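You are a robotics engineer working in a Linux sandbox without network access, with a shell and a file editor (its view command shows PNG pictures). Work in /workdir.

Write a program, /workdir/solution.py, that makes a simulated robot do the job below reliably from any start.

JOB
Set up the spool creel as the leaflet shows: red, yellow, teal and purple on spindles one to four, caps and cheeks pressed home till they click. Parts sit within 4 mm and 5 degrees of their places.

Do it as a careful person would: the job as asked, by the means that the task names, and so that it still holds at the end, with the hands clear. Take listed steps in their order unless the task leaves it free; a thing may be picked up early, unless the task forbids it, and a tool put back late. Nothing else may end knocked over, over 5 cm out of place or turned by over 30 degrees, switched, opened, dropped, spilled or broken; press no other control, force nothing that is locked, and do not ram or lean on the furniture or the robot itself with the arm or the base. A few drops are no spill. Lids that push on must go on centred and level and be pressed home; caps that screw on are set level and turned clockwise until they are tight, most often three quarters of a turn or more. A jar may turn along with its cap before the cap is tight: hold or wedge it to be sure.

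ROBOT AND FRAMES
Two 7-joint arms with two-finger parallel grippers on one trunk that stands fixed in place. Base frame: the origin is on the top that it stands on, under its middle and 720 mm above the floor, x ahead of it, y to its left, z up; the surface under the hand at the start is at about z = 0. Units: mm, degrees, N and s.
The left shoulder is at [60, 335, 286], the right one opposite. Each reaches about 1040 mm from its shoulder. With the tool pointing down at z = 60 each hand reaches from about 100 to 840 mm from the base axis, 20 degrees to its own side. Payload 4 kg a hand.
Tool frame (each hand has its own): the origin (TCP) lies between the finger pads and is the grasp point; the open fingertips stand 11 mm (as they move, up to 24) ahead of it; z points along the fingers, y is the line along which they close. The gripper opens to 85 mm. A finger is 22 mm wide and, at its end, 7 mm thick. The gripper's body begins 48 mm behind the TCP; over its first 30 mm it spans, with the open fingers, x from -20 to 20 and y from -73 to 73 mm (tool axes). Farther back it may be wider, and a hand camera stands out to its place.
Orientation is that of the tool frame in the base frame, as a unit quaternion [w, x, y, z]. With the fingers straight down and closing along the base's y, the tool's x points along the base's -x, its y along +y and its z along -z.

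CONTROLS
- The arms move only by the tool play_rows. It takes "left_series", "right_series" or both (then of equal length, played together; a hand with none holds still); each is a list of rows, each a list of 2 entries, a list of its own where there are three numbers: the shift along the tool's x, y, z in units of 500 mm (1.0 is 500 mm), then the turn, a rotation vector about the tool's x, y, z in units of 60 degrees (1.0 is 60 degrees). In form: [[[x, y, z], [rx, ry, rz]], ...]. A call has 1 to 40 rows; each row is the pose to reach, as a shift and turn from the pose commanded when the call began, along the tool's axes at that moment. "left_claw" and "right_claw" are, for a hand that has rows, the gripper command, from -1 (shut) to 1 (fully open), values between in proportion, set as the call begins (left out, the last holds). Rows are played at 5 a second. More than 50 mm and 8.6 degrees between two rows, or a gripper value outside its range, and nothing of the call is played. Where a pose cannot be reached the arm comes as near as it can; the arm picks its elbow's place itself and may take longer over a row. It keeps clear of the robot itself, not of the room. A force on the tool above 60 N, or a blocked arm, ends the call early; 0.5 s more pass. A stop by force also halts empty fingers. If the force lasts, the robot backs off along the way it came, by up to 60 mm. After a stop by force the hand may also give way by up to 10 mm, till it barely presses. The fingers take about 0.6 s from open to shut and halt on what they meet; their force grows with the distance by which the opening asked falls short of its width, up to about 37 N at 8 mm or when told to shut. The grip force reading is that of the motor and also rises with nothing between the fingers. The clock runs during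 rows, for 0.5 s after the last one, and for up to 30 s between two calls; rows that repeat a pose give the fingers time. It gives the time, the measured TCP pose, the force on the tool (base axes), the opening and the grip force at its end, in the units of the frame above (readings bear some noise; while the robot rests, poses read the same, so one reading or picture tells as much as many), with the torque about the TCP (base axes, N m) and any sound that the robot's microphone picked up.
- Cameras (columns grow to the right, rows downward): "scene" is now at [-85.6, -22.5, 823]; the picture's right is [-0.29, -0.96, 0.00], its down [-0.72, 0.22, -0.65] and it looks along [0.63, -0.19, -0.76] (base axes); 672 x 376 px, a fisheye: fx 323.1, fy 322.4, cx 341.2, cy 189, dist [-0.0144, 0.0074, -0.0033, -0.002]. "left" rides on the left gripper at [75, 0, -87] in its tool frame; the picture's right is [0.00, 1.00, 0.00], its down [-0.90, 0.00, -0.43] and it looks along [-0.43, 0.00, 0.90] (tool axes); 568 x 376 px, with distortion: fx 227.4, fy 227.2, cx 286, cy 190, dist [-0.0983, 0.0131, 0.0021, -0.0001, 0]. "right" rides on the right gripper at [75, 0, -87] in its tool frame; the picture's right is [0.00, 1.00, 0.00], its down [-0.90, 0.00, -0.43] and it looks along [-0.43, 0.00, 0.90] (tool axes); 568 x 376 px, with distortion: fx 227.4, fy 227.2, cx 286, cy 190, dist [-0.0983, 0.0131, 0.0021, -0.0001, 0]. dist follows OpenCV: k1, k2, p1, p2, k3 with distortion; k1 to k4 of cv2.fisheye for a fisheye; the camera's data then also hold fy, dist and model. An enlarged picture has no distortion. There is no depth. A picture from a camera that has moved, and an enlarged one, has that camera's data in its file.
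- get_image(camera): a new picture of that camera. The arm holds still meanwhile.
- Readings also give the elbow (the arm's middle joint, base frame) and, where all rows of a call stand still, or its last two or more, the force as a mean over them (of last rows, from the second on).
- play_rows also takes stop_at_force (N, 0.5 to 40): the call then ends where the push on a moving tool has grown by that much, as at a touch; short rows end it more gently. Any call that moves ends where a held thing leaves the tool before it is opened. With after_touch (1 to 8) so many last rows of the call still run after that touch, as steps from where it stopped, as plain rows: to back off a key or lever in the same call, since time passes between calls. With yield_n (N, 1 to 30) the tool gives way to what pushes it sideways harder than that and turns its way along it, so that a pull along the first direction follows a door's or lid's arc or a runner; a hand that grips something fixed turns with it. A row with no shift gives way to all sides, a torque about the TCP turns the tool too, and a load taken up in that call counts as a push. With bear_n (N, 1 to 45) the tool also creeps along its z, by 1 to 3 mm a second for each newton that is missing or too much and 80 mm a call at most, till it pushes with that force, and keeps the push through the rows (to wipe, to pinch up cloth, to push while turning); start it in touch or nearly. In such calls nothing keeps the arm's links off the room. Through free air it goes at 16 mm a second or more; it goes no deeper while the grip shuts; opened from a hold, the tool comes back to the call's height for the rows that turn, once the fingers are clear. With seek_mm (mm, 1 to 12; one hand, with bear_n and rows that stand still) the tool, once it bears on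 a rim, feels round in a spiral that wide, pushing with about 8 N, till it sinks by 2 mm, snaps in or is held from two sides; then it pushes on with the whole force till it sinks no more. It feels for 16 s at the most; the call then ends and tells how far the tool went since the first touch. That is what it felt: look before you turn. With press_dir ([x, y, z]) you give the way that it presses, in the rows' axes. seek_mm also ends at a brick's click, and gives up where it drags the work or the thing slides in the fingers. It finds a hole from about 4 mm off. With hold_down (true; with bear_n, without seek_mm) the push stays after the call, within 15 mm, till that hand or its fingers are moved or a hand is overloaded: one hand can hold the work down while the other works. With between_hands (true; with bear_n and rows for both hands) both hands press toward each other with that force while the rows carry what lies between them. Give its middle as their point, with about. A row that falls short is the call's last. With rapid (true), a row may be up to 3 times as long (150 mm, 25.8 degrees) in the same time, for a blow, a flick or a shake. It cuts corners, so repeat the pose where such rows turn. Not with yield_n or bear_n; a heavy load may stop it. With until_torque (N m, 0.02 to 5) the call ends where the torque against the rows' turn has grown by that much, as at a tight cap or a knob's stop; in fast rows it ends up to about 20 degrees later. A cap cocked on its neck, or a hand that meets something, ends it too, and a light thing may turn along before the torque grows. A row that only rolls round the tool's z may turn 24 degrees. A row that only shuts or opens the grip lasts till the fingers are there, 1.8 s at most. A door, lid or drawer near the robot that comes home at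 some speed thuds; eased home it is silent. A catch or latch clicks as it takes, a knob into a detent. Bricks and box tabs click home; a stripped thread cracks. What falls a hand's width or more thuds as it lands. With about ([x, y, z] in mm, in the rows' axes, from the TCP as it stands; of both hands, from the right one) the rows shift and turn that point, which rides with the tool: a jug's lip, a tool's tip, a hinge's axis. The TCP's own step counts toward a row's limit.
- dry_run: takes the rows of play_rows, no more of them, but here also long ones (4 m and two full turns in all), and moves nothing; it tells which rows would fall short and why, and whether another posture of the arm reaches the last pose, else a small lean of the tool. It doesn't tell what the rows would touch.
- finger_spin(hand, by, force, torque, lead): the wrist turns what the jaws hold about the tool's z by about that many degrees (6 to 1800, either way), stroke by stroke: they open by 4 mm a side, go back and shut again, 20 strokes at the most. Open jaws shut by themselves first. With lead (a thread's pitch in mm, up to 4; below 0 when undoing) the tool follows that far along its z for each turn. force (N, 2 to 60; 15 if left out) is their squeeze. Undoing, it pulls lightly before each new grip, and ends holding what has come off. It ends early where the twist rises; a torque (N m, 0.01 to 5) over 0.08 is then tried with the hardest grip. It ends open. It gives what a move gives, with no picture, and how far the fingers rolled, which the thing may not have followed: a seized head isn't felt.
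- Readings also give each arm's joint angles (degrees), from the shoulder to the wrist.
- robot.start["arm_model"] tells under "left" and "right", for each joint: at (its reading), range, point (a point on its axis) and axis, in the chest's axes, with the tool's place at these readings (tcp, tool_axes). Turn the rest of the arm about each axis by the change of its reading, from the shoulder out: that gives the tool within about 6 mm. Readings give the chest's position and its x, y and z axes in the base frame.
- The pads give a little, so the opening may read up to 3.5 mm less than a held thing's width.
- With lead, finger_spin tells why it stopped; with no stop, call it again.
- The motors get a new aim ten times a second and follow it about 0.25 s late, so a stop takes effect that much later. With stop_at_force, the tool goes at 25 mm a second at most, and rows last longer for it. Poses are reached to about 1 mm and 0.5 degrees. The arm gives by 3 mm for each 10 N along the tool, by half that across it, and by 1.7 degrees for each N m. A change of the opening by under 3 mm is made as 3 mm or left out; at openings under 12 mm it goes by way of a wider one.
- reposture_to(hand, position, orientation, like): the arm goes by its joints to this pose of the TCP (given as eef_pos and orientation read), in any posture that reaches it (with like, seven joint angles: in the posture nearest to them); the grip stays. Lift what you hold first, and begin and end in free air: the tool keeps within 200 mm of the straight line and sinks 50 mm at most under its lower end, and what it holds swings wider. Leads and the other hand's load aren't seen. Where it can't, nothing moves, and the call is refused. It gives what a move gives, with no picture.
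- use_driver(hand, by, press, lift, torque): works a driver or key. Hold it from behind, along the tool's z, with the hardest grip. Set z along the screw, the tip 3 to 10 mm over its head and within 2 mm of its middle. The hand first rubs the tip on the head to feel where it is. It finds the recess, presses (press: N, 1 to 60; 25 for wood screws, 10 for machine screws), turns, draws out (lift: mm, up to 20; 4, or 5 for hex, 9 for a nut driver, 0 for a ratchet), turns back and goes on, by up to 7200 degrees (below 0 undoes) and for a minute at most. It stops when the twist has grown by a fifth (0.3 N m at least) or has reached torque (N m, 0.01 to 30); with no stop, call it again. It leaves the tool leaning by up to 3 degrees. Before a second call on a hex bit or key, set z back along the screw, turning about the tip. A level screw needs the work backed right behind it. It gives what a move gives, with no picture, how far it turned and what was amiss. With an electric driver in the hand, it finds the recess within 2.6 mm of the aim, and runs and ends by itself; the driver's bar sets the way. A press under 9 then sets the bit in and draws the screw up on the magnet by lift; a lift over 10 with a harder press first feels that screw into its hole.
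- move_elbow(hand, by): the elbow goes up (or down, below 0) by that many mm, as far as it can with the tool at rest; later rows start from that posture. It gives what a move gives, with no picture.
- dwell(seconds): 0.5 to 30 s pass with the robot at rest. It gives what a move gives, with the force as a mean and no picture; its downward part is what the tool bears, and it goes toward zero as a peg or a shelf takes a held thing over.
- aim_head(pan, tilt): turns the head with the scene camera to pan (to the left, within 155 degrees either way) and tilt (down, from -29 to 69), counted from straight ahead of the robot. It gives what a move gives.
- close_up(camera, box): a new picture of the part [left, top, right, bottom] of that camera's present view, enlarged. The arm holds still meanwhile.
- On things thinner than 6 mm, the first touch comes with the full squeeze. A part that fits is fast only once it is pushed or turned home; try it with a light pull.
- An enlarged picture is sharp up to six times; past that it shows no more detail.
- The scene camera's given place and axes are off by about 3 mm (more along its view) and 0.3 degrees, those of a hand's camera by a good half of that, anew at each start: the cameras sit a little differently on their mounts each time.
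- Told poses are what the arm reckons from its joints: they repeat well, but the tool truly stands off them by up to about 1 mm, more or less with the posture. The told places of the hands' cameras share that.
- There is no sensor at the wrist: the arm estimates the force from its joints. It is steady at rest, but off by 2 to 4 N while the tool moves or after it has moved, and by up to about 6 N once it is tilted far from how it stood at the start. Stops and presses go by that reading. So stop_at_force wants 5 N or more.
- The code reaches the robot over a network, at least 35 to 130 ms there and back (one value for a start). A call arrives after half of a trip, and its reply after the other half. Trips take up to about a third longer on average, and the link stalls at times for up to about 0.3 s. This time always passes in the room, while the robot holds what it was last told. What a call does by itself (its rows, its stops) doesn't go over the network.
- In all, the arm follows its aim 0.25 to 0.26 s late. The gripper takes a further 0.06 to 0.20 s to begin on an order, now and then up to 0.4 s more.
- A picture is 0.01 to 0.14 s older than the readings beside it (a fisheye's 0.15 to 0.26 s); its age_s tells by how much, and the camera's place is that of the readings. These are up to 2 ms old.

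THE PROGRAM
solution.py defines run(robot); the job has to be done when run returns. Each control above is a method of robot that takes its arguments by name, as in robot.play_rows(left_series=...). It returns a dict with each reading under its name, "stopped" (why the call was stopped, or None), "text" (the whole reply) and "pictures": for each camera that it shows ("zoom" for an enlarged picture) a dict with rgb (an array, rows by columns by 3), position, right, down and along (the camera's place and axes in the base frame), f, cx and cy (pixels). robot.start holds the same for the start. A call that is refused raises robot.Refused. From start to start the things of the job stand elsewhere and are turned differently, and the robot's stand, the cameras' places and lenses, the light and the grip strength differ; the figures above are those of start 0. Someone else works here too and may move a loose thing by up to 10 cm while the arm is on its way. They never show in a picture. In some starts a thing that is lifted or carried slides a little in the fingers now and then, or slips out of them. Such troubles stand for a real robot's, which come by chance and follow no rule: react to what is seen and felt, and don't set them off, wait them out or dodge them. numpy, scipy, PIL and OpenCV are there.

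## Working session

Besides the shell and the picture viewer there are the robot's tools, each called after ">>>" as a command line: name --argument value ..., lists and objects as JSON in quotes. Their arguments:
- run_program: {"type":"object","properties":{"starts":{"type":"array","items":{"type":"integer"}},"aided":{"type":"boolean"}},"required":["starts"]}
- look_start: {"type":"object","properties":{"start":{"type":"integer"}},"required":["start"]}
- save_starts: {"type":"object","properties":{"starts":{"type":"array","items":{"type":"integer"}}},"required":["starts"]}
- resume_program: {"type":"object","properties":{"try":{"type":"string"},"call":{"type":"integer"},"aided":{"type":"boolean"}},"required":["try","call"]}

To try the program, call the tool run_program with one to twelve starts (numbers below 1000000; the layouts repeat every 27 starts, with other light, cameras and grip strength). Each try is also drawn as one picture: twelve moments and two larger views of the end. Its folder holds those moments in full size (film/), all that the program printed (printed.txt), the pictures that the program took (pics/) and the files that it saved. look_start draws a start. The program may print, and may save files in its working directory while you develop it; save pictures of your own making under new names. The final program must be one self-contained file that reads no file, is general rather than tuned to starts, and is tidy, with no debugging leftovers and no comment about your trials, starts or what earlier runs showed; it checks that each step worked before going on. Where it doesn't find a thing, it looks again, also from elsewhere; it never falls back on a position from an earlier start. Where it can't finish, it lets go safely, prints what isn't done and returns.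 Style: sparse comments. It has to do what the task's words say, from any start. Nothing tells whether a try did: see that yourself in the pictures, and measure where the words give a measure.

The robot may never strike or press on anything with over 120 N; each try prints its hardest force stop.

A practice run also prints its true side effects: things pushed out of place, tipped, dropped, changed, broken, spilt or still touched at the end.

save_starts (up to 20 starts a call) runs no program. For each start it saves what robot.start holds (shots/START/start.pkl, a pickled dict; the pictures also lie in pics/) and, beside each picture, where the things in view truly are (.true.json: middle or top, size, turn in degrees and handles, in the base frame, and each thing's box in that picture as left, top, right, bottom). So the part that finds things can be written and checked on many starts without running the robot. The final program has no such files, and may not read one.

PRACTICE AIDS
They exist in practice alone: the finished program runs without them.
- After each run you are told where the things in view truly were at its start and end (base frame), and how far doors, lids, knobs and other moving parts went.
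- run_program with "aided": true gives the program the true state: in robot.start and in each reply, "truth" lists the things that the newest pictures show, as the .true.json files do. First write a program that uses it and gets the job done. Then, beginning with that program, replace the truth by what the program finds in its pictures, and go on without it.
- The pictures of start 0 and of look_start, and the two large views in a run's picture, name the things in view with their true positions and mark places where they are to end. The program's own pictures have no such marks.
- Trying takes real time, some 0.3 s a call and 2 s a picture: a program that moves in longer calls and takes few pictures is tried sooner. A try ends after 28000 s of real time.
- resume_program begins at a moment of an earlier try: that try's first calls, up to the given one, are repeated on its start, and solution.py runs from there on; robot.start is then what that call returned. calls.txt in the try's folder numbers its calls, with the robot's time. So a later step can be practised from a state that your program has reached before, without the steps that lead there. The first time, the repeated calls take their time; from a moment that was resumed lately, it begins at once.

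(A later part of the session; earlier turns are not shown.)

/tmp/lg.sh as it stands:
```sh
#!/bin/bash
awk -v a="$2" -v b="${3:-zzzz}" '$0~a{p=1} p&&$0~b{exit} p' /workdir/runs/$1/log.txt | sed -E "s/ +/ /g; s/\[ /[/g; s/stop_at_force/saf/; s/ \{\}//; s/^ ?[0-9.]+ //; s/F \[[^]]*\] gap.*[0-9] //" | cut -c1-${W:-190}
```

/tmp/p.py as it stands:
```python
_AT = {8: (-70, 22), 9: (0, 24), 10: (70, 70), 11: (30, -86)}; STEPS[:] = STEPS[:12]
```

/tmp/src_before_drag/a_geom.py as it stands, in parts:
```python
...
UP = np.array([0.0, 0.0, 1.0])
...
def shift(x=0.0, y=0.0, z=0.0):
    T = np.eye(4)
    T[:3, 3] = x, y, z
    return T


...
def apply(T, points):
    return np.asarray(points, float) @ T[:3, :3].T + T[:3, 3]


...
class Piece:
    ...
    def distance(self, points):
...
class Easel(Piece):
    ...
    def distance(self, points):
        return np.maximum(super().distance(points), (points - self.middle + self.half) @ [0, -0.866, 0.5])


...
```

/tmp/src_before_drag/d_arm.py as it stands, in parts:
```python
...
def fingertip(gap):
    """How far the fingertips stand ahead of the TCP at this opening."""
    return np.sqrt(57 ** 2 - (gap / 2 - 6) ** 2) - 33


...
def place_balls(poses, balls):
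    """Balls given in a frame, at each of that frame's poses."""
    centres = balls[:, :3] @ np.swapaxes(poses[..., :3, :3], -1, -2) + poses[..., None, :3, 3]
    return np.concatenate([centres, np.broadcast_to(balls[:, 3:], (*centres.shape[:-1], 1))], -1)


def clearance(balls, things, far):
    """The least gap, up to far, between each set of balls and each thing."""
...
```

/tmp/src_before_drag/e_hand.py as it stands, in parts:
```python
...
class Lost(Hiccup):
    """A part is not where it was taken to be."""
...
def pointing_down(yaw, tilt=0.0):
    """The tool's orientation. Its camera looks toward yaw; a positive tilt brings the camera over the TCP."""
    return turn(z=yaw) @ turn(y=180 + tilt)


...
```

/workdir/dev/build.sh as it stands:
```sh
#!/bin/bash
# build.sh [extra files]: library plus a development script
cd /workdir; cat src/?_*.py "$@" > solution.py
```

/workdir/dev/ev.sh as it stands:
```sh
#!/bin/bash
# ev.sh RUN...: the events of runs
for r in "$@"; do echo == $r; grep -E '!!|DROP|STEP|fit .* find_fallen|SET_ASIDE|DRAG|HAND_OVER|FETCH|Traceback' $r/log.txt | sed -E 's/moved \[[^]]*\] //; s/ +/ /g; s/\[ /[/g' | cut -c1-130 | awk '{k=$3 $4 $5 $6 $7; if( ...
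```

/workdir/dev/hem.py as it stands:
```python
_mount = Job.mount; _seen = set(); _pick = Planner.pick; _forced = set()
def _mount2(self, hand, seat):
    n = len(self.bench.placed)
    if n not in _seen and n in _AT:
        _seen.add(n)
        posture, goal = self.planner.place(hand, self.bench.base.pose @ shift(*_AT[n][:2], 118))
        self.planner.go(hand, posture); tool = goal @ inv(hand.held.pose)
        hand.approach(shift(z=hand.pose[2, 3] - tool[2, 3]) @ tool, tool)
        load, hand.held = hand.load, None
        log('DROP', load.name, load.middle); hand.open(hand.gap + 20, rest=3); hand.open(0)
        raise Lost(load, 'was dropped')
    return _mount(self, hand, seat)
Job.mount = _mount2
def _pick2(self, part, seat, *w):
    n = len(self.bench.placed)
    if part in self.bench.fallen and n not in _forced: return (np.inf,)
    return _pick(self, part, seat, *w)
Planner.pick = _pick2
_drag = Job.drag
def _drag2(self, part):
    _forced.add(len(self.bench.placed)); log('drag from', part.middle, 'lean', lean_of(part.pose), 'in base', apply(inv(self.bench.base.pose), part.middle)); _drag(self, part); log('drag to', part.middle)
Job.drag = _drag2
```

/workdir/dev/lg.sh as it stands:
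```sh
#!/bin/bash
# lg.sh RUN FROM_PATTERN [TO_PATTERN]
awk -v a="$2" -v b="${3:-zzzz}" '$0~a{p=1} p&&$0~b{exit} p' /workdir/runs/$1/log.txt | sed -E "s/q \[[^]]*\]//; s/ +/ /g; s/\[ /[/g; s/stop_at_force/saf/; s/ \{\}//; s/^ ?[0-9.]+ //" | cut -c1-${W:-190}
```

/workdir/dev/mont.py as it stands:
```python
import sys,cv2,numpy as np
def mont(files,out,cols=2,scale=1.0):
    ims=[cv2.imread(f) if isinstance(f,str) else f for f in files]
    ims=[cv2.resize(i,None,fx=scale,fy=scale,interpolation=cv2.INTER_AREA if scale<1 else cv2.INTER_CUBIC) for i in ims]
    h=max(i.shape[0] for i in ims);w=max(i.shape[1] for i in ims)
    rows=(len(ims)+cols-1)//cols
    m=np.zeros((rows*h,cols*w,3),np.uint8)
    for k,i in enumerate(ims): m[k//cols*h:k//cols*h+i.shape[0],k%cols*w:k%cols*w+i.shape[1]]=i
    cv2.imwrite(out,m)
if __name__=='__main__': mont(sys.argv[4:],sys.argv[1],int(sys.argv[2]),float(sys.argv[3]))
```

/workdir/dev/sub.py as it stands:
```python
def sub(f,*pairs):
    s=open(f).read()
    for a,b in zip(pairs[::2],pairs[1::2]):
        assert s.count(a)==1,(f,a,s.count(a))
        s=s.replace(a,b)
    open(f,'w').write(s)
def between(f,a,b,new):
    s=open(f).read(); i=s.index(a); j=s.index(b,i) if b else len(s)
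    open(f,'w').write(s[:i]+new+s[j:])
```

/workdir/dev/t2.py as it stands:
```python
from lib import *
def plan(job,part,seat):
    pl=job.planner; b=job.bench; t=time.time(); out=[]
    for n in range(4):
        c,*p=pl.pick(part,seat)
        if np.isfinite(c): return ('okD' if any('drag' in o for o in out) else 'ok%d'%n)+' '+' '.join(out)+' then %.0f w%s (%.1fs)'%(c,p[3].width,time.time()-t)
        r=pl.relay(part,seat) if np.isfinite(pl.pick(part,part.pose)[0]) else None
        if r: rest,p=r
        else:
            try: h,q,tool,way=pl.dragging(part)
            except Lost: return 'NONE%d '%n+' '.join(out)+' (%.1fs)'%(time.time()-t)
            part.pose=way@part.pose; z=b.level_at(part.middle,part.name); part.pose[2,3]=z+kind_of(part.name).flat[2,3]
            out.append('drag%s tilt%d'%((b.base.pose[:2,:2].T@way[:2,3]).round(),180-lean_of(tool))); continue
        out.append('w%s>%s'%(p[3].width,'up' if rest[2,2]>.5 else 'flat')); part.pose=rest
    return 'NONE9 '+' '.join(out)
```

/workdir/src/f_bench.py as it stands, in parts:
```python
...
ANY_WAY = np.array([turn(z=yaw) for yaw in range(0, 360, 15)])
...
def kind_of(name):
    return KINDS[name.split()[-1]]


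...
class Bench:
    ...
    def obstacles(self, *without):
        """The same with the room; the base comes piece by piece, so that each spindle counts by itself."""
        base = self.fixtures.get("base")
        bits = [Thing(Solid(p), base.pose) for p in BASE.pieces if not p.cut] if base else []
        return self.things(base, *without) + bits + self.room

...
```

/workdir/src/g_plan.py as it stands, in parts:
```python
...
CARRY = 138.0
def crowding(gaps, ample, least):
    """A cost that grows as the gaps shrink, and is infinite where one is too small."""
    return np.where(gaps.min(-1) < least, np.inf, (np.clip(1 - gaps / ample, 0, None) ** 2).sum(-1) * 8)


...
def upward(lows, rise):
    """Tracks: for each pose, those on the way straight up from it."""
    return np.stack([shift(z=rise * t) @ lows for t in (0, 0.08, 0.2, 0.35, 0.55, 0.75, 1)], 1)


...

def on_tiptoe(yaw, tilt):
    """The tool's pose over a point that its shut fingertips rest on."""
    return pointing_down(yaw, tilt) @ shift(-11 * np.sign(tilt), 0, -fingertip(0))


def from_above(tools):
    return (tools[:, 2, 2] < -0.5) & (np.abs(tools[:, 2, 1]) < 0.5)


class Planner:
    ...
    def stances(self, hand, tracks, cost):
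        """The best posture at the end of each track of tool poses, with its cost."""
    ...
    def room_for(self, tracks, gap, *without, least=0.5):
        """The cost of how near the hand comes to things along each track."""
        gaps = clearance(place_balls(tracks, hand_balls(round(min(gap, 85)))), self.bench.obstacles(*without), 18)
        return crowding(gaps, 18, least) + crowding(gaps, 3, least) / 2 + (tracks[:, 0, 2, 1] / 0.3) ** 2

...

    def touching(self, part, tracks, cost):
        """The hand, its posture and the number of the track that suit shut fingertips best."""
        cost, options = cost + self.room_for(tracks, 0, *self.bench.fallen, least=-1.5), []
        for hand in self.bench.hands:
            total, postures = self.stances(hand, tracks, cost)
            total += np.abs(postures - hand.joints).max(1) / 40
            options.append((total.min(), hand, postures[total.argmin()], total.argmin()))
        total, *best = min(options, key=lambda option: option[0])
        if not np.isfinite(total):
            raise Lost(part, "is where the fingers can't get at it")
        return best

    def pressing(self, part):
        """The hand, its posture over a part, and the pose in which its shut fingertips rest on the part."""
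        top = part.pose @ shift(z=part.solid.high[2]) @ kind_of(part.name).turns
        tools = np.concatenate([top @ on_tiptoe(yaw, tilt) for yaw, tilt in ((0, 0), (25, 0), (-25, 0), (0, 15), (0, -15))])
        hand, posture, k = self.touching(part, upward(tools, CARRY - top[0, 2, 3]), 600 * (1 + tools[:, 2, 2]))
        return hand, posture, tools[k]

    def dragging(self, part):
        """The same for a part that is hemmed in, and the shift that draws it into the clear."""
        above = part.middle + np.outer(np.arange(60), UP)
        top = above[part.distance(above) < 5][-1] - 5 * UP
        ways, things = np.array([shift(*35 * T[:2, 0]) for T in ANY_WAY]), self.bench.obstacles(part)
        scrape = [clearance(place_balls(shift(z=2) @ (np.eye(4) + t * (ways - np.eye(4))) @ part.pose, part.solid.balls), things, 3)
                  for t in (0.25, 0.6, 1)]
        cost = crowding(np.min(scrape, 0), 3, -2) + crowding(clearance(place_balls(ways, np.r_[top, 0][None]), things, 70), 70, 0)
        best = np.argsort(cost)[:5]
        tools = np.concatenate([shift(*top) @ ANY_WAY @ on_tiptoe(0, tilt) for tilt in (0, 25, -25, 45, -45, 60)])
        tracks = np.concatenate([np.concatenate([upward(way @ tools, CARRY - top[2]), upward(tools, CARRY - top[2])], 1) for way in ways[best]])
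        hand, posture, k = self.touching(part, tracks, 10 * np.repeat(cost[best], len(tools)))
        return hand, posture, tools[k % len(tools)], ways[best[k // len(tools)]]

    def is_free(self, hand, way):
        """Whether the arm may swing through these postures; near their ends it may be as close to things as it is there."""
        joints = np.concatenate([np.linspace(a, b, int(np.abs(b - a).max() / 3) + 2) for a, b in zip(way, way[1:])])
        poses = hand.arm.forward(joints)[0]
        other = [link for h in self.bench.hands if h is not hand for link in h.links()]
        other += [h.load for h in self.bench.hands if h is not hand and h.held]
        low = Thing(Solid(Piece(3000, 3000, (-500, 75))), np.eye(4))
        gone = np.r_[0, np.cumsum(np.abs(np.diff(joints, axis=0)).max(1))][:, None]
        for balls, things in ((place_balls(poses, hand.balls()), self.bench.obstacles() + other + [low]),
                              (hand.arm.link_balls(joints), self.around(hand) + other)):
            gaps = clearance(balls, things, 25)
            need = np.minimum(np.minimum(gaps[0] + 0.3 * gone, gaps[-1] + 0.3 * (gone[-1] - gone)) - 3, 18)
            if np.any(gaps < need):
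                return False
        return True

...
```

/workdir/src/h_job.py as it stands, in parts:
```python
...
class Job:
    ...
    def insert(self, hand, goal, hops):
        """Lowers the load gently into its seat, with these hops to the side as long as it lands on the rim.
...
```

```bash
cd /workdir; N=90 dev/ev.sh runs/032_start66; grep -E "drag (from|to)" runs/032_start66/log.txt
```

```text
== runs/032_start66
 0.0 #227 STEP cap 
 505.0 #235 !! fetch Hiccup there is no room for the fingers at the cap
 505.0 #235 FETCH cap right 
 534.7 #249 DROP cap [348.12 213.74 128.46]
 538.8 #251 !! attempt Lost the cap was dropped
 582.4 #261 fit 134 find_fallen cap share 0.95 at [348.52 214.95 24.81] 0.0 err 
 582.4 #261 DRAG cap
 613.3 #272 !! take Lost the cap lies where the fingers can't take it
 640.3 #279 fit 211 find_fallen cap share 0.90 at [349.24 215.88 23.44] 0.0 err 
 640.3 #279 DRAG cap
 661.6 #287 !! take Lost the cap lies where the fingers can't take it
 710.0 #300 fit 267 find_fallen cap share 0.92 at [350.24 217.36 24.54] 0.0 err 
 710.0 #300 DRAG cap
 749.6 #312 !! take Lost the cap lies where the fingers can't take it
 767.1 #316 fit 336 find_fallen cap share 0.82 at [351.26 217.33 24.07] 0.0 err 
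 767.1 #316 DRAG cap
 787.7 #324 !! take Lost the cap lies where the fingers can't take it
 822.8 #336 fit 384 find_fallen cap share 0.96 at [352.52 218.81 24.32] -0.0 err 
 822.8 #336 DRAG cap
 853.0 #347 !! take Lost the cap lies where the fingers can't take it
 918.8 #366 fit 527 find_fallen cap share 0.90 at [355.03 220.19 24.42] 0.0 err 
 918.8 #366 DRAG cap
 955.6 #377 !! take Lost the cap lies where the fingers can't take it
1014.1 #390 fit 616 find_fallen cap share 0.85 at [354.94 220.34 26.13] 0.0 err 
1014.1 #390 DRAG cap
1059.5 #401 !! take Lost the cap lies where the fingers can't take it
1098.4 #409 fit 669 find_fallen cap share 0.79 at [356.17 220.39 23.8 ] -0.0 err 
1098.4 #409 DRAG cap
1140.1 #421 !! take Lost the cap lies where the fingers can't take it
1170.2 #430 fit 718 find_fallen cap share 0.88 at [357.52 220.46 25.03] 0.0 err 
1170.2 #430 DRAG cap
1209.0 #442 !! take Lost the cap lies where the fingers can't take it
1387.4 #501 FETCH cap left 
1434.3 #532 STEP cap 
1463.0 #546 DROP cap [354.01 143.95 128.31]
1466.3 #548 !! attempt Lost the cap was dropped
1502.9 #557 fit 976 find_fallen cap share 0.84 at [357.78 220.04 23.21] 0.0 err 
1502.9 #557 DRAG cap
1525.0 #565 !! take Lost the cap lies where the fingers can't take it
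1550.6 #572 fit 1014 find_fallen cap share 0.91 at [355.39 145.25 24.35] 0.0 err 
1550.6 #572 DRAG cap
1579.5 #583 !! take Lost the cap lies where the fingers can't take it
1644.2 #602 fit 1075 find_fallen cap share 0.96 at [356.01 145.39 25.37] 0.0 err 
1644.2 #602 DRAG cap
1678.3 #613 !! take Lost the cap lies where the fingers can't take it
1710.1 #624 fit 1115 find_fallen cap share 0.95 at [356.13 146. 24.21] 0.0 err 
1710.1 #624 DRAG cap
1748.6 #636 !! take Lost the cap lies where the fingers can't take it
1778.4 #646 fit 1148 find_fallen cap share 0.94 at [356.5 145.91 24.06] 0.0 err 
1778.4 #646 DRAG cap
1801.1 #654 !! take Lost the cap lies where the fingers can't take it
1842.7 #664 fit 1157 find_fallen cap share 0.88 at [357.67 219.88 24.43] 0.0 err 
1842.7 #664 DRAG cap
1882.3 #676 !! take Lost the cap lies where the fingers can't take it
1904.0 #683 fit 1193 find_fallen cap share 0.91 at [357.8 146.86 24.81] 0.0 err 
1904.0 #683 DRAG cap
1940.7 #694 !! take Lost the cap lies where the fingers can't take it
2006.5 #715 fit 1243 find_fallen cap share 0.87 at [358.41 148.66 23.94] 0.0 err 
2006.5 #715 DRAG cap
2051.6 #727 !! take Lost the cap lies where the fingers can't take it
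2089.6 #735 fit 1277 find_fallen cap share 0.89 at [359.21 218.91 25.14] 0.0 err 
2089.6 #735 DRAG cap
2114.0 #744 !! take Lost the cap lies where the fingers can't take it
2138.6 #752 fit 1310 find_fallen cap share 0.91 at [359.5 148.56 24.29] 0.0 err 
2138.6 #752 DRAG cap
2159.3 #760 !! take Lost the cap lies where the fingers can't take it
2268.3 #793 fit 1412 find_fallen cap share 0.84 at [359.63 148.43 24.75] 0.0 err 
2268.3 #793 DRAG cap
2303.5 #806 !! take Lost the cap lies where the fingers can't take it
2364.6 #825 fit 1452 find_fallen cap share 0.80 at [359.89 219.11 24.1 ] 0.0 err 
2364.6 #825 DRAG cap
2392.3 #834 !! take Lost the cap lies where the fingers can't take it
2426.4 #847 fit 1483 find_fallen cap share 0.77 at [359.43 148.79 41.49] -0.0 err 
2426.4 #847 DRAG cap
2466.6 #859 !! take Lost the cap lies where the fingers can't take it
2542.8 #881 fit 1532 find_fallen cap share 0.83 at [361.35 149.24 24.68] 0.0 err 
2542.8 #881 DRAG cap
2576.6 #893 !! take Lost the cap lies where the fingers can't take it
2633.8 #906 fit 1611 find_fallen cap share 0.82 at [360.33 219.49 22.16] -0.0 err 
2633.8 #906 DRAG cap
2659.0 #915 !! take Lost the cap lies where the fingers can't take it
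2692.1 #924 fit 1642 find_fallen cap share 0.79 at [361.8 149.77 23.44] -0.0 err 
2692.1 #924 DRAG cap
2739.1 #937 !! take Lost the cap lies where the fingers can't take it
2796.9 #953 fit 1657 find_fallen cap share 0.75 at [361.71 149.53 23.39] 0.0 err 
2796.9 #953 DRAG cap
2817.0 #961 !! take Lost the cap lies where the fingers can't take it
2901.1 #985 fit 1699 find_fallen cap share 0.84 at [362.21 149.09 24.89] 0.0 err 
2901.1 #985 DRAG cap
2943.4 #998 !! take Lost the cap lies where the fingers can't take it
 582.4 #261 drag from [348.54 214.95  34.71] lean 4.094554566467037e-06 in base [-70.86  21.57  34.71]
 613.3 #272 drag to [313.54 214.95  34.71]
 640.3 #279 drag from [349.26 215.89  33.34] lean 8.537736462515939e-07 in base [-71.76  22.34  33.34]
 661.6 #287 drag to [314.26 215.89  33.34]
 710.0 #300 drag from [350.23 217.37  34.44] lean 4.7536104815230715e-06 in base [-73.18  23.39  34.44]
 749.6 #312 drag to [315.23 217.37  34.44]
 767.1 #316 drag from [351.06 217.25  33.96] lean 2.4148365394514667e-06 in base [-73.02  24.22  33.96]
 787.7 #324 drag to [316.06 217.25  33.96]
 822.8 #336 drag from [352.53 218.87  34.22] lean 6.830189170012755e-06 in base [-74.56  25.77  34.22]
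 853.0 #347 drag to [317.53 218.87  34.22]
 918.8 #366 drag from [355.01 220.23  34.32] lean 4.353408482428142e-06 in base [-75.79  28.31  34.32]
 955.6 #377 drag to [320.01 220.23  34.32]
1014.1 #390 drag from [354.9  220.3   36.02] lean 2.091309789151873e-06 in base [-75.87  28.21  36.02]
1059.5 #401 drag to [319.9  220.3   36.02]
1098.4 #409 drag from [356.33 220.44  33.71] lean 3.078324659199975e-06 in base [-75.93  29.65  33.71]
1140.1 #421 drag to [321.33 220.44  33.71]
1170.2 #430 drag from [357.51 220.59  34.93] lean 0.0 in base [-76.01  30.83  34.93]
1209.0 #442 drag to [322.51 220.59  34.93]
1502.9 #557 drag from [357.84 220.1   33.11] lean 1.9090959104164224e-06 in base [-76.02  30.78  33.11]
1525.0 #565 drag to [322.84 220.1   33.11]
1550.6 #572 drag from [355.37 145.31  34.25] lean 0.0 in base [-1.45 24.64 34.25]
1579.5 #583 drag to [320.37 145.31  34.25]
1644.2 #602 drag from [356.03 145.37  35.27] lean 8.537736462515939e-07 in base [-1.48 25.3  35.27]
1678.3 #613 drag to [321.03 145.37  35.27]
1710.1 #624 drag from [356.13 145.99  34.11] lean 2.699869328381916e-06 in base [-2.09 25.44 34.11]
1748.6 #636 drag to [321.13 145.99  34.11]
1778.4 #646 drag from [356.54 145.88  33.96] lean 8.537736462515939e-07 in base [-1.96 25.84 33.96]
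1801.1 #654 drag to [321.54 145.88  33.96]
1842.7 #664 drag from [357.79 219.81  34.33] lean 0.0 in base [-75.74  30.71  34.33]
1882.3 #676 drag to [322.79 219.81  34.33]
1904.0 #683 drag from [357.75 146.92  34.71] lean 1.4787793334710982e-06 in base [-2.94 27.1  34.71]
1940.7 #694 drag to [322.75 146.92  34.71]
2006.5 #715 drag from [358.42 148.67  33.84] lean 8.537736462515939e-07 in base [-4.65 27.85 33.84]
2051.6 #727 drag to [323.42 148.67  33.84]
2089.6 #735 drag from [359.23 218.85  35.04] lean 0.0 in base [-74.71  32.11  35.04]
2114.0 #744 drag to [324.23 218.85  35.04]
2138.6 #752 drag from [359.48 148.58  34.19] lean 8.537736462515939e-07 in base [-4.51 28.91 34.19]
2159.3 #760 drag to [324.48 148.58  34.19]
2268.3 #793 drag from [359.71 148.45  34.65] lean 3.91248236030638e-06 in base [-4.37 29.13 34.65]
2303.5 #806 drag to [324.71 148.45  34.65]
2364.6 #825 drag from [359.93 219.22  34.  ] lean 0.0 in base [-75.04  32.82  34.  ]
2392.3 #834 drag to [324.93 219.22  34.  ]
2426.4 #847 drag from [359.52 148.83  31.59] lean 179.99999704244132 in base [-4.75 28.96 31.59]
2466.6 #859 drag to [324.52 148.83  31.59]
2542.8 #881 drag from [361.3  149.21  34.59] lean 0.0 in base [-5.05 30.76 34.59]
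2576.6 #893 drag to [326.3  149.21  34.59]
2633.8 #906 drag from [360.41 219.41  32.06] lean 0.0 in base [-75.2   33.31  32.06]
2659.0 #915 drag to [326.6  210.35  32.06]
2692.1 #924 drag from [361.83 149.77  33.34] lean 3.52019892386405e-06 in base [-5.59 31.31 33.34]
2739.1 #937 drag to [326.83 149.77  33.34]
2796.9 #953 drag from [361.71 149.49  33.29] lean 3.4150945850063763e-06 in base [-5.3  31.18 33.29]
2817.0 #961 drag to [327.9  140.43  33.29]
2901.1 #985 drag from [362.24 149.02  34.79] lean 0.0 in base [-4.81 31.68 34.79]
2943.4 #998 drag to [327.24 149.02  34.79]
3215.0 #1093 drag from [362.74 148.64  35.89] lean 1.2074182697257333e-06 in base [-4.18 31.34 35.89]
3248.7 #1104 drag to [327.74 148.64  35.89]
3303.0 #1119 drag from [362.73 148.6   34.05] lean 2.091309789151873e-06 in base [-4.14 31.33 34.05]
3339.4 #1130 drag to [327.73 148.6   34.05]
3366.2 #1139 drag from [363.38 148.54  33.07] lean 1.7075472925031877e-06 in base [-4.05 31.98 33.07]
3387.8 #1147 drag to [328.38 148.54  33.07]
3432.4 #1159 drag from [363.29 148.59  35.43] lean 3.91248236030638e-06 in base [-4.1  31.89 35.43]
3467.4 #1170 drag to [328.29 148.59  35.43]
3526.7 #1189 drag from [363.31 148.46  33.74] lean 0.0 in base [-3.98 31.9  33.74]
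3563.1 #1200 drag to [328.31 148.46  33.74]
3597.1 #1211 drag from [363.11 147.67  31.68] lean 179.99999608751764 in base [-3.2  31.66 31.68]
3619.3 #1219 drag to [328.11 147.67  31.68]
3692.9 #1240 drag from [363.98 148.1   33.54] lean 0.0 in base [-3.58 32.56 33.54]
3715.8 #1248 drag to [328.98 148.1   33.54]
3784.9 #1266 drag from [364.2  148.27  33.87] lean 0.0 in base [-3.74 32.78 33.87]
3827.2 #1277 drag to [329.2  148.27  33.87]
3933.1 #1309 drag from [364.23 147.89  34.96] lean 1.2074182697257333e-06 in base [-3.36 32.8  34.96]
3970.0 #1321 drag to [329.23 147.89  34.96]
4025.7 #1338 drag from [365.   147.89  33.54] lean 1.7075472925031877e-06 in base [-3.31 33.57 33.54]
4064.1 #1350 drag to [330.   147.89  33.54]
4202.0 #1395 drag from [360.37 218.61  34.27] lean 3.52019892386405e-06 in base [-74.18  32.55  34.27]
4233.0 #1406 drag to [325.37 218.61  34.27]
4272.7 #1419 drag from [364.4  147.02  32.95] lean 179.99999532368915 in base [-2.49 32.92 32.95]
4302.5 #1428 drag to [329.4  147.02  32.95]
4601.0 #1530 drag from [360.83 218.99  35.03] lean 3.4150945850063763e-06 in base [-74.54  33.03  35.03]
4635.9 #1541 drag to [325.83 218.99  35.03]
```

View /workdir/runs/032_start66/film.png

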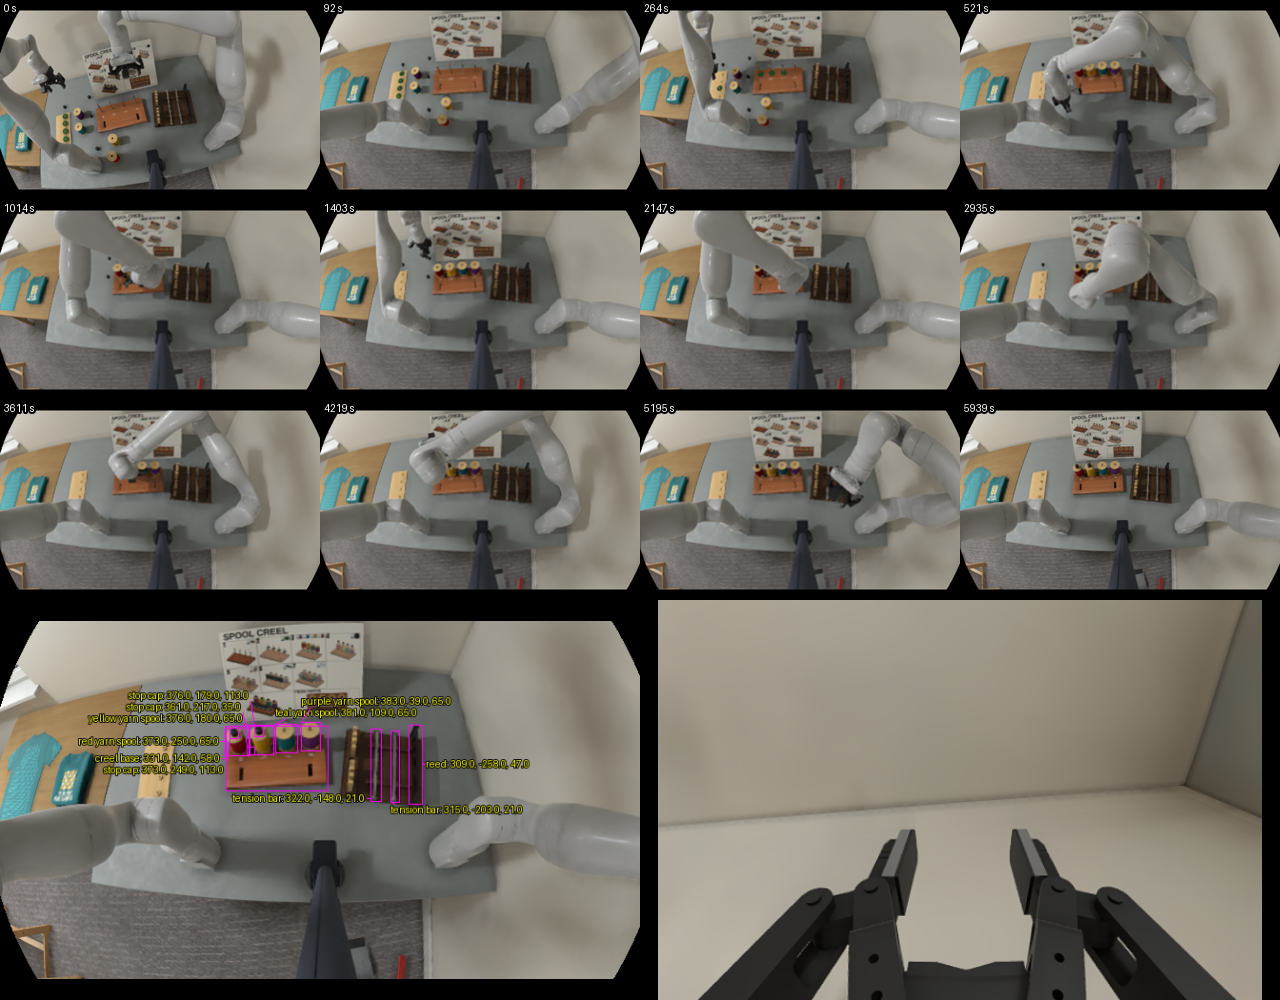

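```bash
cd /workdir; W=200 dev/lg.sh 032_start66 '#261 DRAG' '#272 HUNT' | grep -v "repo "; W=200 dev/lg.sh 032_start66 '#279 DRAG' '#287 HUNT' | grep -v "repo "; ls runs/032_start66/fits | wc -l
```

```text
#261 DRAG cap
#262 play r touch 1 {'right_claw': -1.0} [320. -328.3 1005.3] F [-2.1 4.5 0.2] gap 0.0 17.7 
#267 play r approach 6 {'saf': 10} [328.5 214.4 71. ] F [-1.4 3. 1.7] gap 0.0 17.5 
#268 play r touch 6 {'saf': 8} [328.8 215.9 64.2] F [0.3 2.4 1.1] gap 0.0 18.1 STOP
#269 play r bear 10 {'bear_n': 6} [296.3 215.9 51. ] F [2.6 2.4 5.3] gap 0.0 16.6 
#270 play r leave 2 [294.1 214.8 63. ] F [0.8 0.5 0.8] gap 0.0 17.6 
#271 play r rise 7 [293.4 215.3 164.8] F [1.5 3.1 0.6] gap 0.0 17.5 
#272 play r leave 1 {'right_claw': 0.18} [293.4 215.3 164.5] F [1.5 3.1 0.7] gap 49.7 0.1 
#272 drag to [313.54 214.95 34.71]
#272 !! take Lost the cap lies where the fingers can't take it
#272 RECOVER 
#279 DRAG cap
#280 play r touch 1 {'right_claw': -1.0} [264.8 191.5 116.5] F [0.3 2. 1.4] gap 0.0 21.0 
#282 play r approach 6 {'saf': 10} [328.4 215.5 69.5] F [-0.5 1.8 1.1] gap 0.0 20.8 
#283 play r touch 6 {'saf': 8} [329.3 216.5 63.6] F [0. 2. 2.5] gap 0.0 21.0 STOP
#284 play r bear 10 {'bear_n': 6} [296. 216.1 51.1] F [3.7 0.2 6.9] gap 0.0 17.5 
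#285 play r leave 2 [294.2 215.8 62.1] F [-0.6 3. 0.7] gap 0.0 21.3 
#286 play r rise 7 [294.3 215.3 164.1] F [-1. 3.9 0.7] gap 0.0 21.3 
#287 play r leave 1 {'right_claw': 0.18} [294.2 215.4 163.8] F [-1.2 3.9 0.6] gap 50.4 0.1 
#287 drag to [314.26 215.89 33.34]
#287 !! take Lost the cap lies where the fingers can't take it
#287 RECOVER 
5856
```

View /workdir/runs/032_start66/fits/134.jpg

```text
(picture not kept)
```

```bash
cd /workdir; grep -n -A14 "def pressing" /tmp/src_before_drag/g_plan.py; cat > /tmp/t.py <<'EOF'
from lib import *
for t in (0, 15, -15, 45):
    T = on_tiptoe(0, t); print(t, apply(T, [[-11, 0, fingertip(0)], [11, 0, fingertip(0)]]).round(1).tolist())
EOF
dev/py /tmp/t.py; du -sh runs; df -h /workdir | tail -1
```

```text
156:    def pressing(self, part):
157-        """The hand, its posture over a part, and the pose in which its shut fingertips rest on the part."""
158-        top = part.pose @ shift(z=part.solid.high[2]) @ kind_of(part.name).turns
159-        tools = np.concatenate([top @ pointing_down(yaw, tilt) @ shift(-11 * np.sign(tilt), 0, -fingertip(0))
160-                                for yaw, tilt in ((0, 0), (25, 0), (-25, 0), (0, 15), (0, -15))])
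161-        tracks = upward(tools, CARRY - top[0, 2, 3])
162-        room, options = self.room_for(tracks, 0, *self.bench.fallen, least=-1.5) + 600 * (1 + tools[:, 2, 2]), []
163-        for hand in self.bench.hands:
164-            cost, postures = self.stances(hand, tracks, room)
165-            cost += np.abs(postures - hand.joints).max(1) / 40
166-            options.append((cost.min(), hand, postures[cost.argmin()], tools[cost.argmin()]))
167-        cost, *best = min(options, key=lambda option: option[0])
168-        if not np.isfinite(cost):
169-            raise Hiccup(f"the fingers can't get at the {part.name} to press it")
170-        return best
0 [[11.0, 0.0, 0.0], [-11.0, 0.0, 0.0]]
15 [[21.3, 0.0, -5.7], [0.0, 0.0, 0.0]]
-15 [[0.0, 0.0, 0.0], [-21.3, 0.0, -5.7]]
45 [[15.6, 0.0, -15.6], [0.0, 0.0, 0.0]]
5.9G	runs
/dev/vda        252G  7.4G   74G  10% /
```

```bash
cd /workdir; rm -rf runs/032_start66/fits runs/032_start66/pics; cat > /tmp/e.py <<'EOF'
import sys; sys.path.insert(0, 'dev')
from sub import *
between('src/g_plan.py', 'def on_tiptoe', 'def from_above', '')
between('src/g_plan.py', '    def touching(self', '    def is_free', '''    def touching(self, part, tracks, cost):
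        """The hand, its posture and the number of the track that suit shut fingertips best."""
        cost, options = cost + self.room_for(tracks, 0, *self.bench.fallen, least=-1.5), []
        for hand in self.bench.hands:
            total, postures = self.stances(hand, tracks, cost)
            total += np.abs(postures - hand.joints).max(1) / 40
            options.append((total.min(), hand, postures[total.argmin()], total.argmin()))
        total, *best = min(options, key=lambda option: option[0])
        if not np.isfinite(total):
            raise Lost(part, "is where the fingers can't get at it")
        return best

    def pressing(self, part):
        """The hand, its posture over a part, and the pose in which its shut fingertips rest on the part."""
        top = part.pose @ shift(z=part.solid.high[2]) @ kind_of(part.name).turns
        tools = np.concatenate([top @ pointing_down(yaw, tilt) @ shift(z=-fingertip(0))
                                for yaw, tilt in ((0, 0), (25, 0), (-25, 0), (0, 15), (0, -15))])
        hand, posture, k = self.touching(part, upward(tools, CARRY - top[0, 2, 3]), 600 * (1 + tools[:, 2, 2]))
        return hand, posture, tools[k]

    def dragging(self, part):
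        """The same with the fingertips' edge just behind the top of a part, and the shift that draws it clear."""
        above = part.middle + np.outer(np.arange(60), UP)
        top = above[part.distance(above) < 5][-1] - 5 * UP
        things, steps = self.bench.obstacles(part), ANY_WAY[:, :3, 0]
        poses = np.array([[shift(*2 * UP + step * far) @ part.pose for far in (8, 20, 35)] for step in steps])
        cost = crowding(clearance(place_balls(poses, part.solid.balls), things, 3), 3, -2)
        cost += crowding(clearance(np.c_[top + 35 * steps, np.zeros(len(steps))], things, 70), 70, 0)
        edges = np.concatenate([ANY_WAY @ pointing_down(0, tilt) @ shift(11 * np.sign(tilt), 0, -fingertip(0))
                                for tilt in (0, 25, -25, 45, -45, 60)])
        best, lift = np.argsort(cost)[:5], CARRY - top[2]
        tools = np.concatenate([shift(*top - 4 * step) @ edges for step in steps[best]])
        ways = np.repeat([shift(*40 * step) for step in steps[best]], len(edges), 0)
        tracks = np.concatenate([upward(ways @ tools, lift), upward(tools, lift)], 1)
        hand, posture, k = self.touching(part, tracks, 10 * np.repeat(cost[best], len(edges)))
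        return hand, posture, tools[k], ways[k]

''')
EOF
python3 /tmp/e.py; dev/build.sh; (cd dev; time ./py mc.py 60 cap 2>&1 | cut -c1-200 | tail -14)
```

```text
python3.13: can't open file '/workdir/mc.py': [Errno 2] No such file or directory
real	0m0.019s
user	0m0.021s
sys	0m0.003s
```

```bash
cd /workdir; time dev/py dev/mc.py 80 cap 2>&1 | cut -c1-200 | tail -14
```

```text
cap Counter({('free', 'ok0'): 33, ('free', 'ok1'): 18, ('deck', 'ok1'): 10, ('touch', 'ok1'): 6, ('deck', 'ok0'): 4, ('deck', 'okD'): 3, ('deck', 'NONE0'): 3, ('touch', 'okD'): 2, ('free', 'okD'): 1})
    2 030_start70 deck [-77.  14.  34.] [ 337. -102.   34.] okD drag[ -7. -39.] tilt59 w21>flat then 30 w21 (5.1s)
    18 030_start71 deck [75. 15. 34.] [222. -52.  34.] okD drag[ -2. -40.] tilt45 then 29 w21 (2.7s)
    31 029_start64 free [-206.   15.   10.] [340.  35.  10.] okD drag[12. 38.] tilt25 w19.8>flat then 24 w21 (7.0s)
    34 029_start54 deck [ 5. 67. 34.] [ 384. -185.   34.] NONE0  (2.5s)
    40 029_start54 deck [68. 67. 34.] [ 386. -249.   34.] NONE0  (2.2s)
    43 029_start63 touch [-222.  175.   10.] [484.  68.  10.] okD drag[-40.   5.] tilt59 then 24 w21 (1.9s)
    61 030_start69 deck [-3. 74. 34.] [364. -50.  34.] NONE0  (2.2s)
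    67 029_start62 deck [65. 21. 34.] [ 341. -243.   34.] okD drag[ -5. -40.] tilt59 w21>flat then 25 w21 (7.2s)
    69 030_start67 touch [75. 91. 10.] [333. -14.  10.] okD drag[-4. 40.] tilt59 w21>flat then 28 w21 (5.1s)
real	1m23.946s
user	2m39.425s
sys	0m3.264s
```

```bash
cd /workdir; cat > /tmp/e.py <<'EOF'
import sys; sys.path.insert(0, 'dev')
from sub import *
between('src/g_plan.py', '        best, lift = np.argsort(cost)[:5]', '    def is_free', '''        best, lift = np.argsort(cost)[:5], CARRY - top[2]
        ways = np.repeat([shift(*40 * step) for step in steps[best]], len(edges), 0)
        for behind in (4, 1.5, 0):
            tools = np.concatenate([shift(*top - behind * step) @ edges for step in steps[best]])
            tracks = np.concatenate([upward(ways @ tools, lift), upward(tools, lift)], 1)
            with contextlib.suppress(*[Lost] * (behind > 0)):
                hand, posture, k = self.touching(part, tracks, 10 * np.repeat(cost[best], len(edges)))
                return hand, posture, tools[k], ways[k]

''')
EOF
python3 /tmp/e.py; dev/build.sh; dev/py dev/mc.py 34,40,61 cap 2>&1 | cut -c1-200 | tail -14
```

```text
cap Counter({('deck', 'NONE0'): 3})
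    34 029_start54 deck [ 5. 67. 34.] [ 384. -185.   34.] NONE0  (7.6s)
    40 029_start54 deck [68. 67. 34.] [ 386. -249.   34.] NONE0  (7.6s)
    61 030_start69 deck [-3. 74. 34.] [364. -50.  34.] NONE0  (4.5s)
```

```bash
cd /workdir; cat > /tmp/e.py <<'EOF'
import sys; sys.path.insert(0, 'dev')
from sub import *
between('src/g_plan.py', '        best, lift = np.argsort(cost)[:5]', '    def is_free', '''        best, lift = np.argsort(cost)[:5], CARRY - top[2]
        tools = np.concatenate([shift(*top - 3 * step) @ edges for step in steps[best]])
        ways = np.repeat([shift(*40 * step) for step in steps[best]], len(edges), 0)
        tracks = np.concatenate([upward(ways @ tools, lift), upward(tools, lift)], 1)
        hand, posture, k = self.touching(part, tracks, 10 * np.repeat(cost[best], len(edges)))
        return hand, posture, tools[k], ways[k]

''')
EOF
python3 /tmp/e.py; echo "_AT = {8: (-70, 22), 9: (0, 26), 10: (70, 15), 11: (30, -92)}; STEPS[:] = STEPS[:12]; TRIES = 7" > /tmp/p.py; dev/resume.sh 030_start66 227 dev/hem.py /tmp/p.py; python3 -m py_compile solution.py
```

```text
(no output)
```

>>> resume_program --try "030_start66" --call 227

```text
start 66: the program ran to its end; ended at 2136 s after 632 calls; force stops 0; side effects: none; picture: runs/033_start66/film.png
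truly, at the start (base frame, mm): creel base middle [331.0, 142.0, 58.0], turned -87.0 degrees; felt brake washer middle [236.0, 513.0, 19.0], turned -84.0 degrees; red yarn spool middle [86.0, 201.0, 35.0], turned -102.0 degrees; felt brake washer middle [290.0, 518.0, 19.0], turned -84.0 degrees; yellow yarn spool middle [179.0, 187.0, 35.0], turned 179.0 degrees; felt brake washer middle [343.0, 523.0, 19.0], turned -84.0 degrees; teal yarn spool middle [279.0, 391.0, 35.0], turned -63.0 degrees; felt brake washer middle [397.0, 529.0, 19.0], turned -84.0 degrees; purple yarn spool middle [380.0, 405.0, 35.0], turned 50.0 degrees; tension bar middle [322.0, -148.0, 21.0], turned -97.0 degrees; tension bar middle [315.0, -203.0, 21.0], turned -97.0 degrees; reed middle [309.0, -258.0, 47.0], turned -7.0 degrees; stop cap middle [154.0, 300.0, 10.0], turned 159.0 degrees; stop cap middle [477.0, 547.0, 10.0], turned 19.0 degrees; stop cap middle [369.0, 335.0, 10.0], turned -175.0 degrees; stop cap middle [514.0, 351.0, 10.0], turned 162.0 degrees
truly, at the end (base frame, mm): creel base middle [331.0, 142.0, 58.0], turned -87.0 degrees; felt brake washer middle [380.0, 109.0, 28.0], turned -163.0 degrees; red yarn spool middle [372.0, 250.0, 65.0], turned -145.0 degrees; felt brake washer middle [382.0, 39.0, 28.0], turned 145.0 degrees; yellow yarn spool middle [376.0, 179.0, 65.0], turned 136.0 degrees; felt brake washer middle [373.0, 248.0, 28.0], turned 162.0 degrees; teal yarn spool middle [381.0, 109.0, 65.0], turned -29.0 degrees; felt brake washer middle [376.0, 179.0, 28.0], turned 176.0 degrees; purple yarn spool middle [383.0, 39.0, 65.0], turned -7.0 degrees; tension bar middle [322.0, -148.0, 21.0], turned -97.0 degrees; tension bar middle [315.0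, -203.0, 21.0], turned -97.0 degrees; reed middle [309.0, -258.0, 47.0], turned -7.0 degrees; stop cap middle [373.0, 249.0, 113.0], turned 92.0 degrees; stop cap middle [383.0, 39.0, 113.0], turned -96.0 degrees; stop cap middle [380.0, 109.0, 113.0], turned 104.0 degrees; stop cap middle [376.0, 179.0, 113.0], turned 91.0 degrees
The creel is set up.
sim 2136 s, 859 calls, cpu 236
```

```bash
cd /workdir; N=60 dev/ev.sh runs/033_start66; grep -E "drag (from|to)" runs/033_start66/log.txt | cut -c1-120; grep -E "play . (touch [2-9]|bear)" runs/033_start66/log.txt | sed -E "s/q \[[^]]*\]//; s/ +/ /g; s/\[ /[/g" | cut -c1-150
```

```text
== runs/033_start66
 0.0 #227 STEP cap 
 504.9 #235 !! fetch Hiccup there is no room for the fingers at the cap
 504.9 #235 FETCH cap right 
 535.0 #249 DROP cap [349.86 214.29 128.54]
 538.5 #251 !! attempt Lost the cap was dropped
 585.8 #264 fit 101 find_fallen cap share 0.93 at [350.38 215.66 24.1 ] 0.0 err 
 585.8 #264 DRAG cap
 617.7 #273 !! take Lost the cap lies where the fingers can't take it
 662.7 #284 fit 191 find_fallen cap share 0.96 at [312.3 215.16 24.48] 0.0 err 
 662.7 #284 FETCH cap right 
 724.6 #317 STEP cap 
 757.6 #332 DROP cap [356.41 144.29 127.83]
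 760.8 #334 !! attempt Lost the cap was dropped
 788.1 #341 fit 257 find_fallen cap share 0.86 at [356.45 144.73 23. ] 0.0 err 
 788.1 #341 DRAG cap
 833.2 #353 !! take Lost the cap lies where the fingers can't take it
 862.1 #361 fit 289 find_fallen cap share 0.81 at [321.58 144.63 24.59] 0.0 err 
 862.1 #361 FETCH cap right 
 915.7 #392 STEP cap 
 950.2 #408 DROP cap [350.34 73.82 128.37]
 953.6 #410 !! attempt Lost the cap was dropped
 979.3 #419 fit 339 find_fallen cap share 0.94 at [353.19 72.86 24.37] 0.0 err 
 979.3 #419 DRAG cap
1004.7 #428 !! take Lost the cap lies where the fingers can't take it
1021.8 #432 fit 395 find_fallen cap share 0.96 at [315.13 72.12 23.76] 0.0 err 
1021.8 #432 FETCH cap right 
1064.5 #461 STEP cap 
1112.3 #479 DROP cap [241.05 108.9 128.13]
1115.7 #481 !! attempt Lost the cap was dropped
1343.0 #573 fit 493 find_fallen cap share 0.76 at [359.64 -264.03 19.81] 177.6 err 
1343.0 #573 DRAG cap
1343.0 #573 !! drag Lost the cap is where the fingers can't get at it
1463.7 #610 fit 558 find_fallen cap share 0.86 at [368.53 -273.35 19.45] 90.2 err 
1463.7 #610 DRAG cap
1463.7 #610 !! drag Lost the cap is where the fingers can't get at it
1610.8 #655 fit 644 find_fallen cap share 0.57 at [375.18 -256.84 14.62] 57.5 err 
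1610.8 #655 fit 645 find_fallen cap share 0.49 at [365.33 -258.2 28.07] 81.6 err 
1622.5 #658 fit 659 find_fallen cap share 0.85 at [359.41 -264.04 19. ] -6.3 err 
1622.5 #658 DRAG cap
1622.5 #658 !! drag Lost the cap is where the fingers can't get at it
1919.7 #766 FETCH cap left 
1935.5 #772 !! fetch Lost the cap is gone
2004.8 #796 fit 803 find_fallen cap share 0.99 at [43.13 132.85 19.96] -0.0 err 
2004.8 #796 FETCH cap left 
2039.9 #812 SET_ASIDE left 
2062.2 #818 !! take Hiccup the cap had to be laid another way
2062.2 #818 FETCH cap right 
 585.8 #264 drag from [350.39 215.6   34.  ] lean 8.537736462515939e-07 in base [-71.41  23.46  34.  ]
 617.7 #273 drag to [310.39 215.6   34.  ]
 788.1 #341 drag from [356.47 144.75  32.9 ] lean 1.7075472925031877e-06 in base [-0.8  25.05 32.9 ]
 833.2 #353 drag to [316.47 144.75  32.9 ]
 979.3 #419 drag from [353.19  72.82  34.27] lean 4.26886823125797e-06 in base [71.03 18.37 34.27]
1004.7 #428 drag to [313.19  72.82  34.27]
1343.0 #573 drag from [ 369.43 -264.42   19.81] lean 90.00000086044041 in base [408.54  19.19  19.81]
1463.7 #610 drag from [ 369.1  -263.44   20.36] lean 84.53481040390308 in base [407.54  18.91  20.36]
1622.5 #658 drag from [ 369.43 -265.13   19.  ] lean 89.99999757618151 in base [409.24  19.17  19.  ]
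 610.6 #269 play r touch 6 {'stop_at_force': 8} [338.8 212.9 65.5] F [0.3 3.5 4.5] gap 0.0 17.1 STOP
 613.6 #270 play r bear 12 {'bear_n': 6} [299.3 212.1 65.9] F [2.5 3. 6. ] gap 0.0 18.5 
 719.2 #312 play r touch 6 {'stop_at_force': 8} [373.4 250. 148.2] F [0.6 1.2 -0.6] gap 0.0 18.2 STOP
 721.4 #313 play r bear 8 {'bear_n': 30} [373.7 250.2 146.5] F [-5.4 -9.7 29.3] gap 0.0 17.6 {'heard': 'snap'} 
 826.3 #349 play r touch 6 {'stop_at_force': 8} [345.6 145.7 66.1] F [0.5 6.1 3.7] gap 0.0 22.1 STOP
 829.3 #350 play r bear 12 {'bear_n': 6} [306.2 145.6 66. ] F [1.9 4.7 6.6] gap 0.0 18.0 
 910.4 #387 play r touch 6 {'stop_at_force': 8} [376.1 179.8 148.1] F [-0.3 0.6 1.4] gap 0.0 20.4 STOP
 912.5 #388 play r bear 8 {'bear_n': 30} [376.2 180.2 146.7] F [-5.5 -8.4 29.7] gap 0.0 17.6 {'heard': 'snap'} 
 997.7 #424 play r touch 6 {'stop_at_force': 8} [347.7 73.6 68.8] F [-1.5 2.9 2.4] gap 0.0 20.5 STOP
1000.7 #425 play r bear 12 {'bear_n': 6} [308.6 72.3 69.3] F [2.6 2.3 6.6] gap 0.0 17.9 
1059.2 #456 play r touch 6 {'stop_at_force': 8} [380.2 110.3 148.2] F [-1.1 0.8 0.5] gap 0.0 22.8 STOP
1061.4 #457 play r bear 8 {'bear_n': 30} [380.4 110.6 146.8] F [-5.6 -7.8 30.2] gap 0.0 17.7 {'heard': 'snap'} 
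2125.2 #852 play l touch 6 {'stop_at_force': 8} [383.7 39.7 148.2] F [-1. 0.3 2.6] gap 0.0 17.8 STOP
2127.4 #853 play l bear 8 {'bear_n': 30} [384.1 39.2 146.8] F [-3.6 4.6 28.4] gap 0.0 18.3 {'heard': 'snap'} 
```

```bash
cd /workdir; cat dev/mont.py | head -20; python3 - <<'EOF'
import cv2, numpy as np
ims=[cv2.imread('runs/033_start66/fits/%03d.jpg'%k) for k in (493,558)]
cv2.imwrite('/tmp/m.png', np.hstack(ims))
EOF
grep -E "HUNT|FIND_FALLEN" runs/033_start66/log.txt | awk '$1>1100' | wc -l;  W=120 dev/lg.sh 033_start66 '#481 HUNT' '#573 DRAG' | grep -E "FIND_F|travel" | grep -B1 FIND_F | grep -v "^--" | paste - - | awk '{print $1,$3,$6,$7,$8}' | tr '\n' ';'
```

```text
import sys,cv2,numpy as np
def mont(files,out,cols=2,scale=1.0):
    ims=[cv2.imread(f) if isinstance(f,str) else f for f in files]
    ims=[cv2.resize(i,None,fx=scale,fy=scale,interpolation=cv2.INTER_AREA if scale<1 else cv2.INTER_CUBIC) for i in ims]
    h=max(i.shape[0] for i in ims);w=max(i.shape[1] for i in ims)
    rows=(len(ims)+cols-1)//cols
    m=np.zeros((rows*h,cols*w,3),np.uint8)
    for k,i in enumerate(ims): m[k//cols*h:k//cols*h+i.shape[0],k%cols*w:k%cols*w+i.shape[1]]=i
    cv2.imwrite(out,m)
if __name__=='__main__': mont(sys.argv[4:],sys.argv[1],int(sys.argv[2]),float(sys.argv[3]))
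55
```

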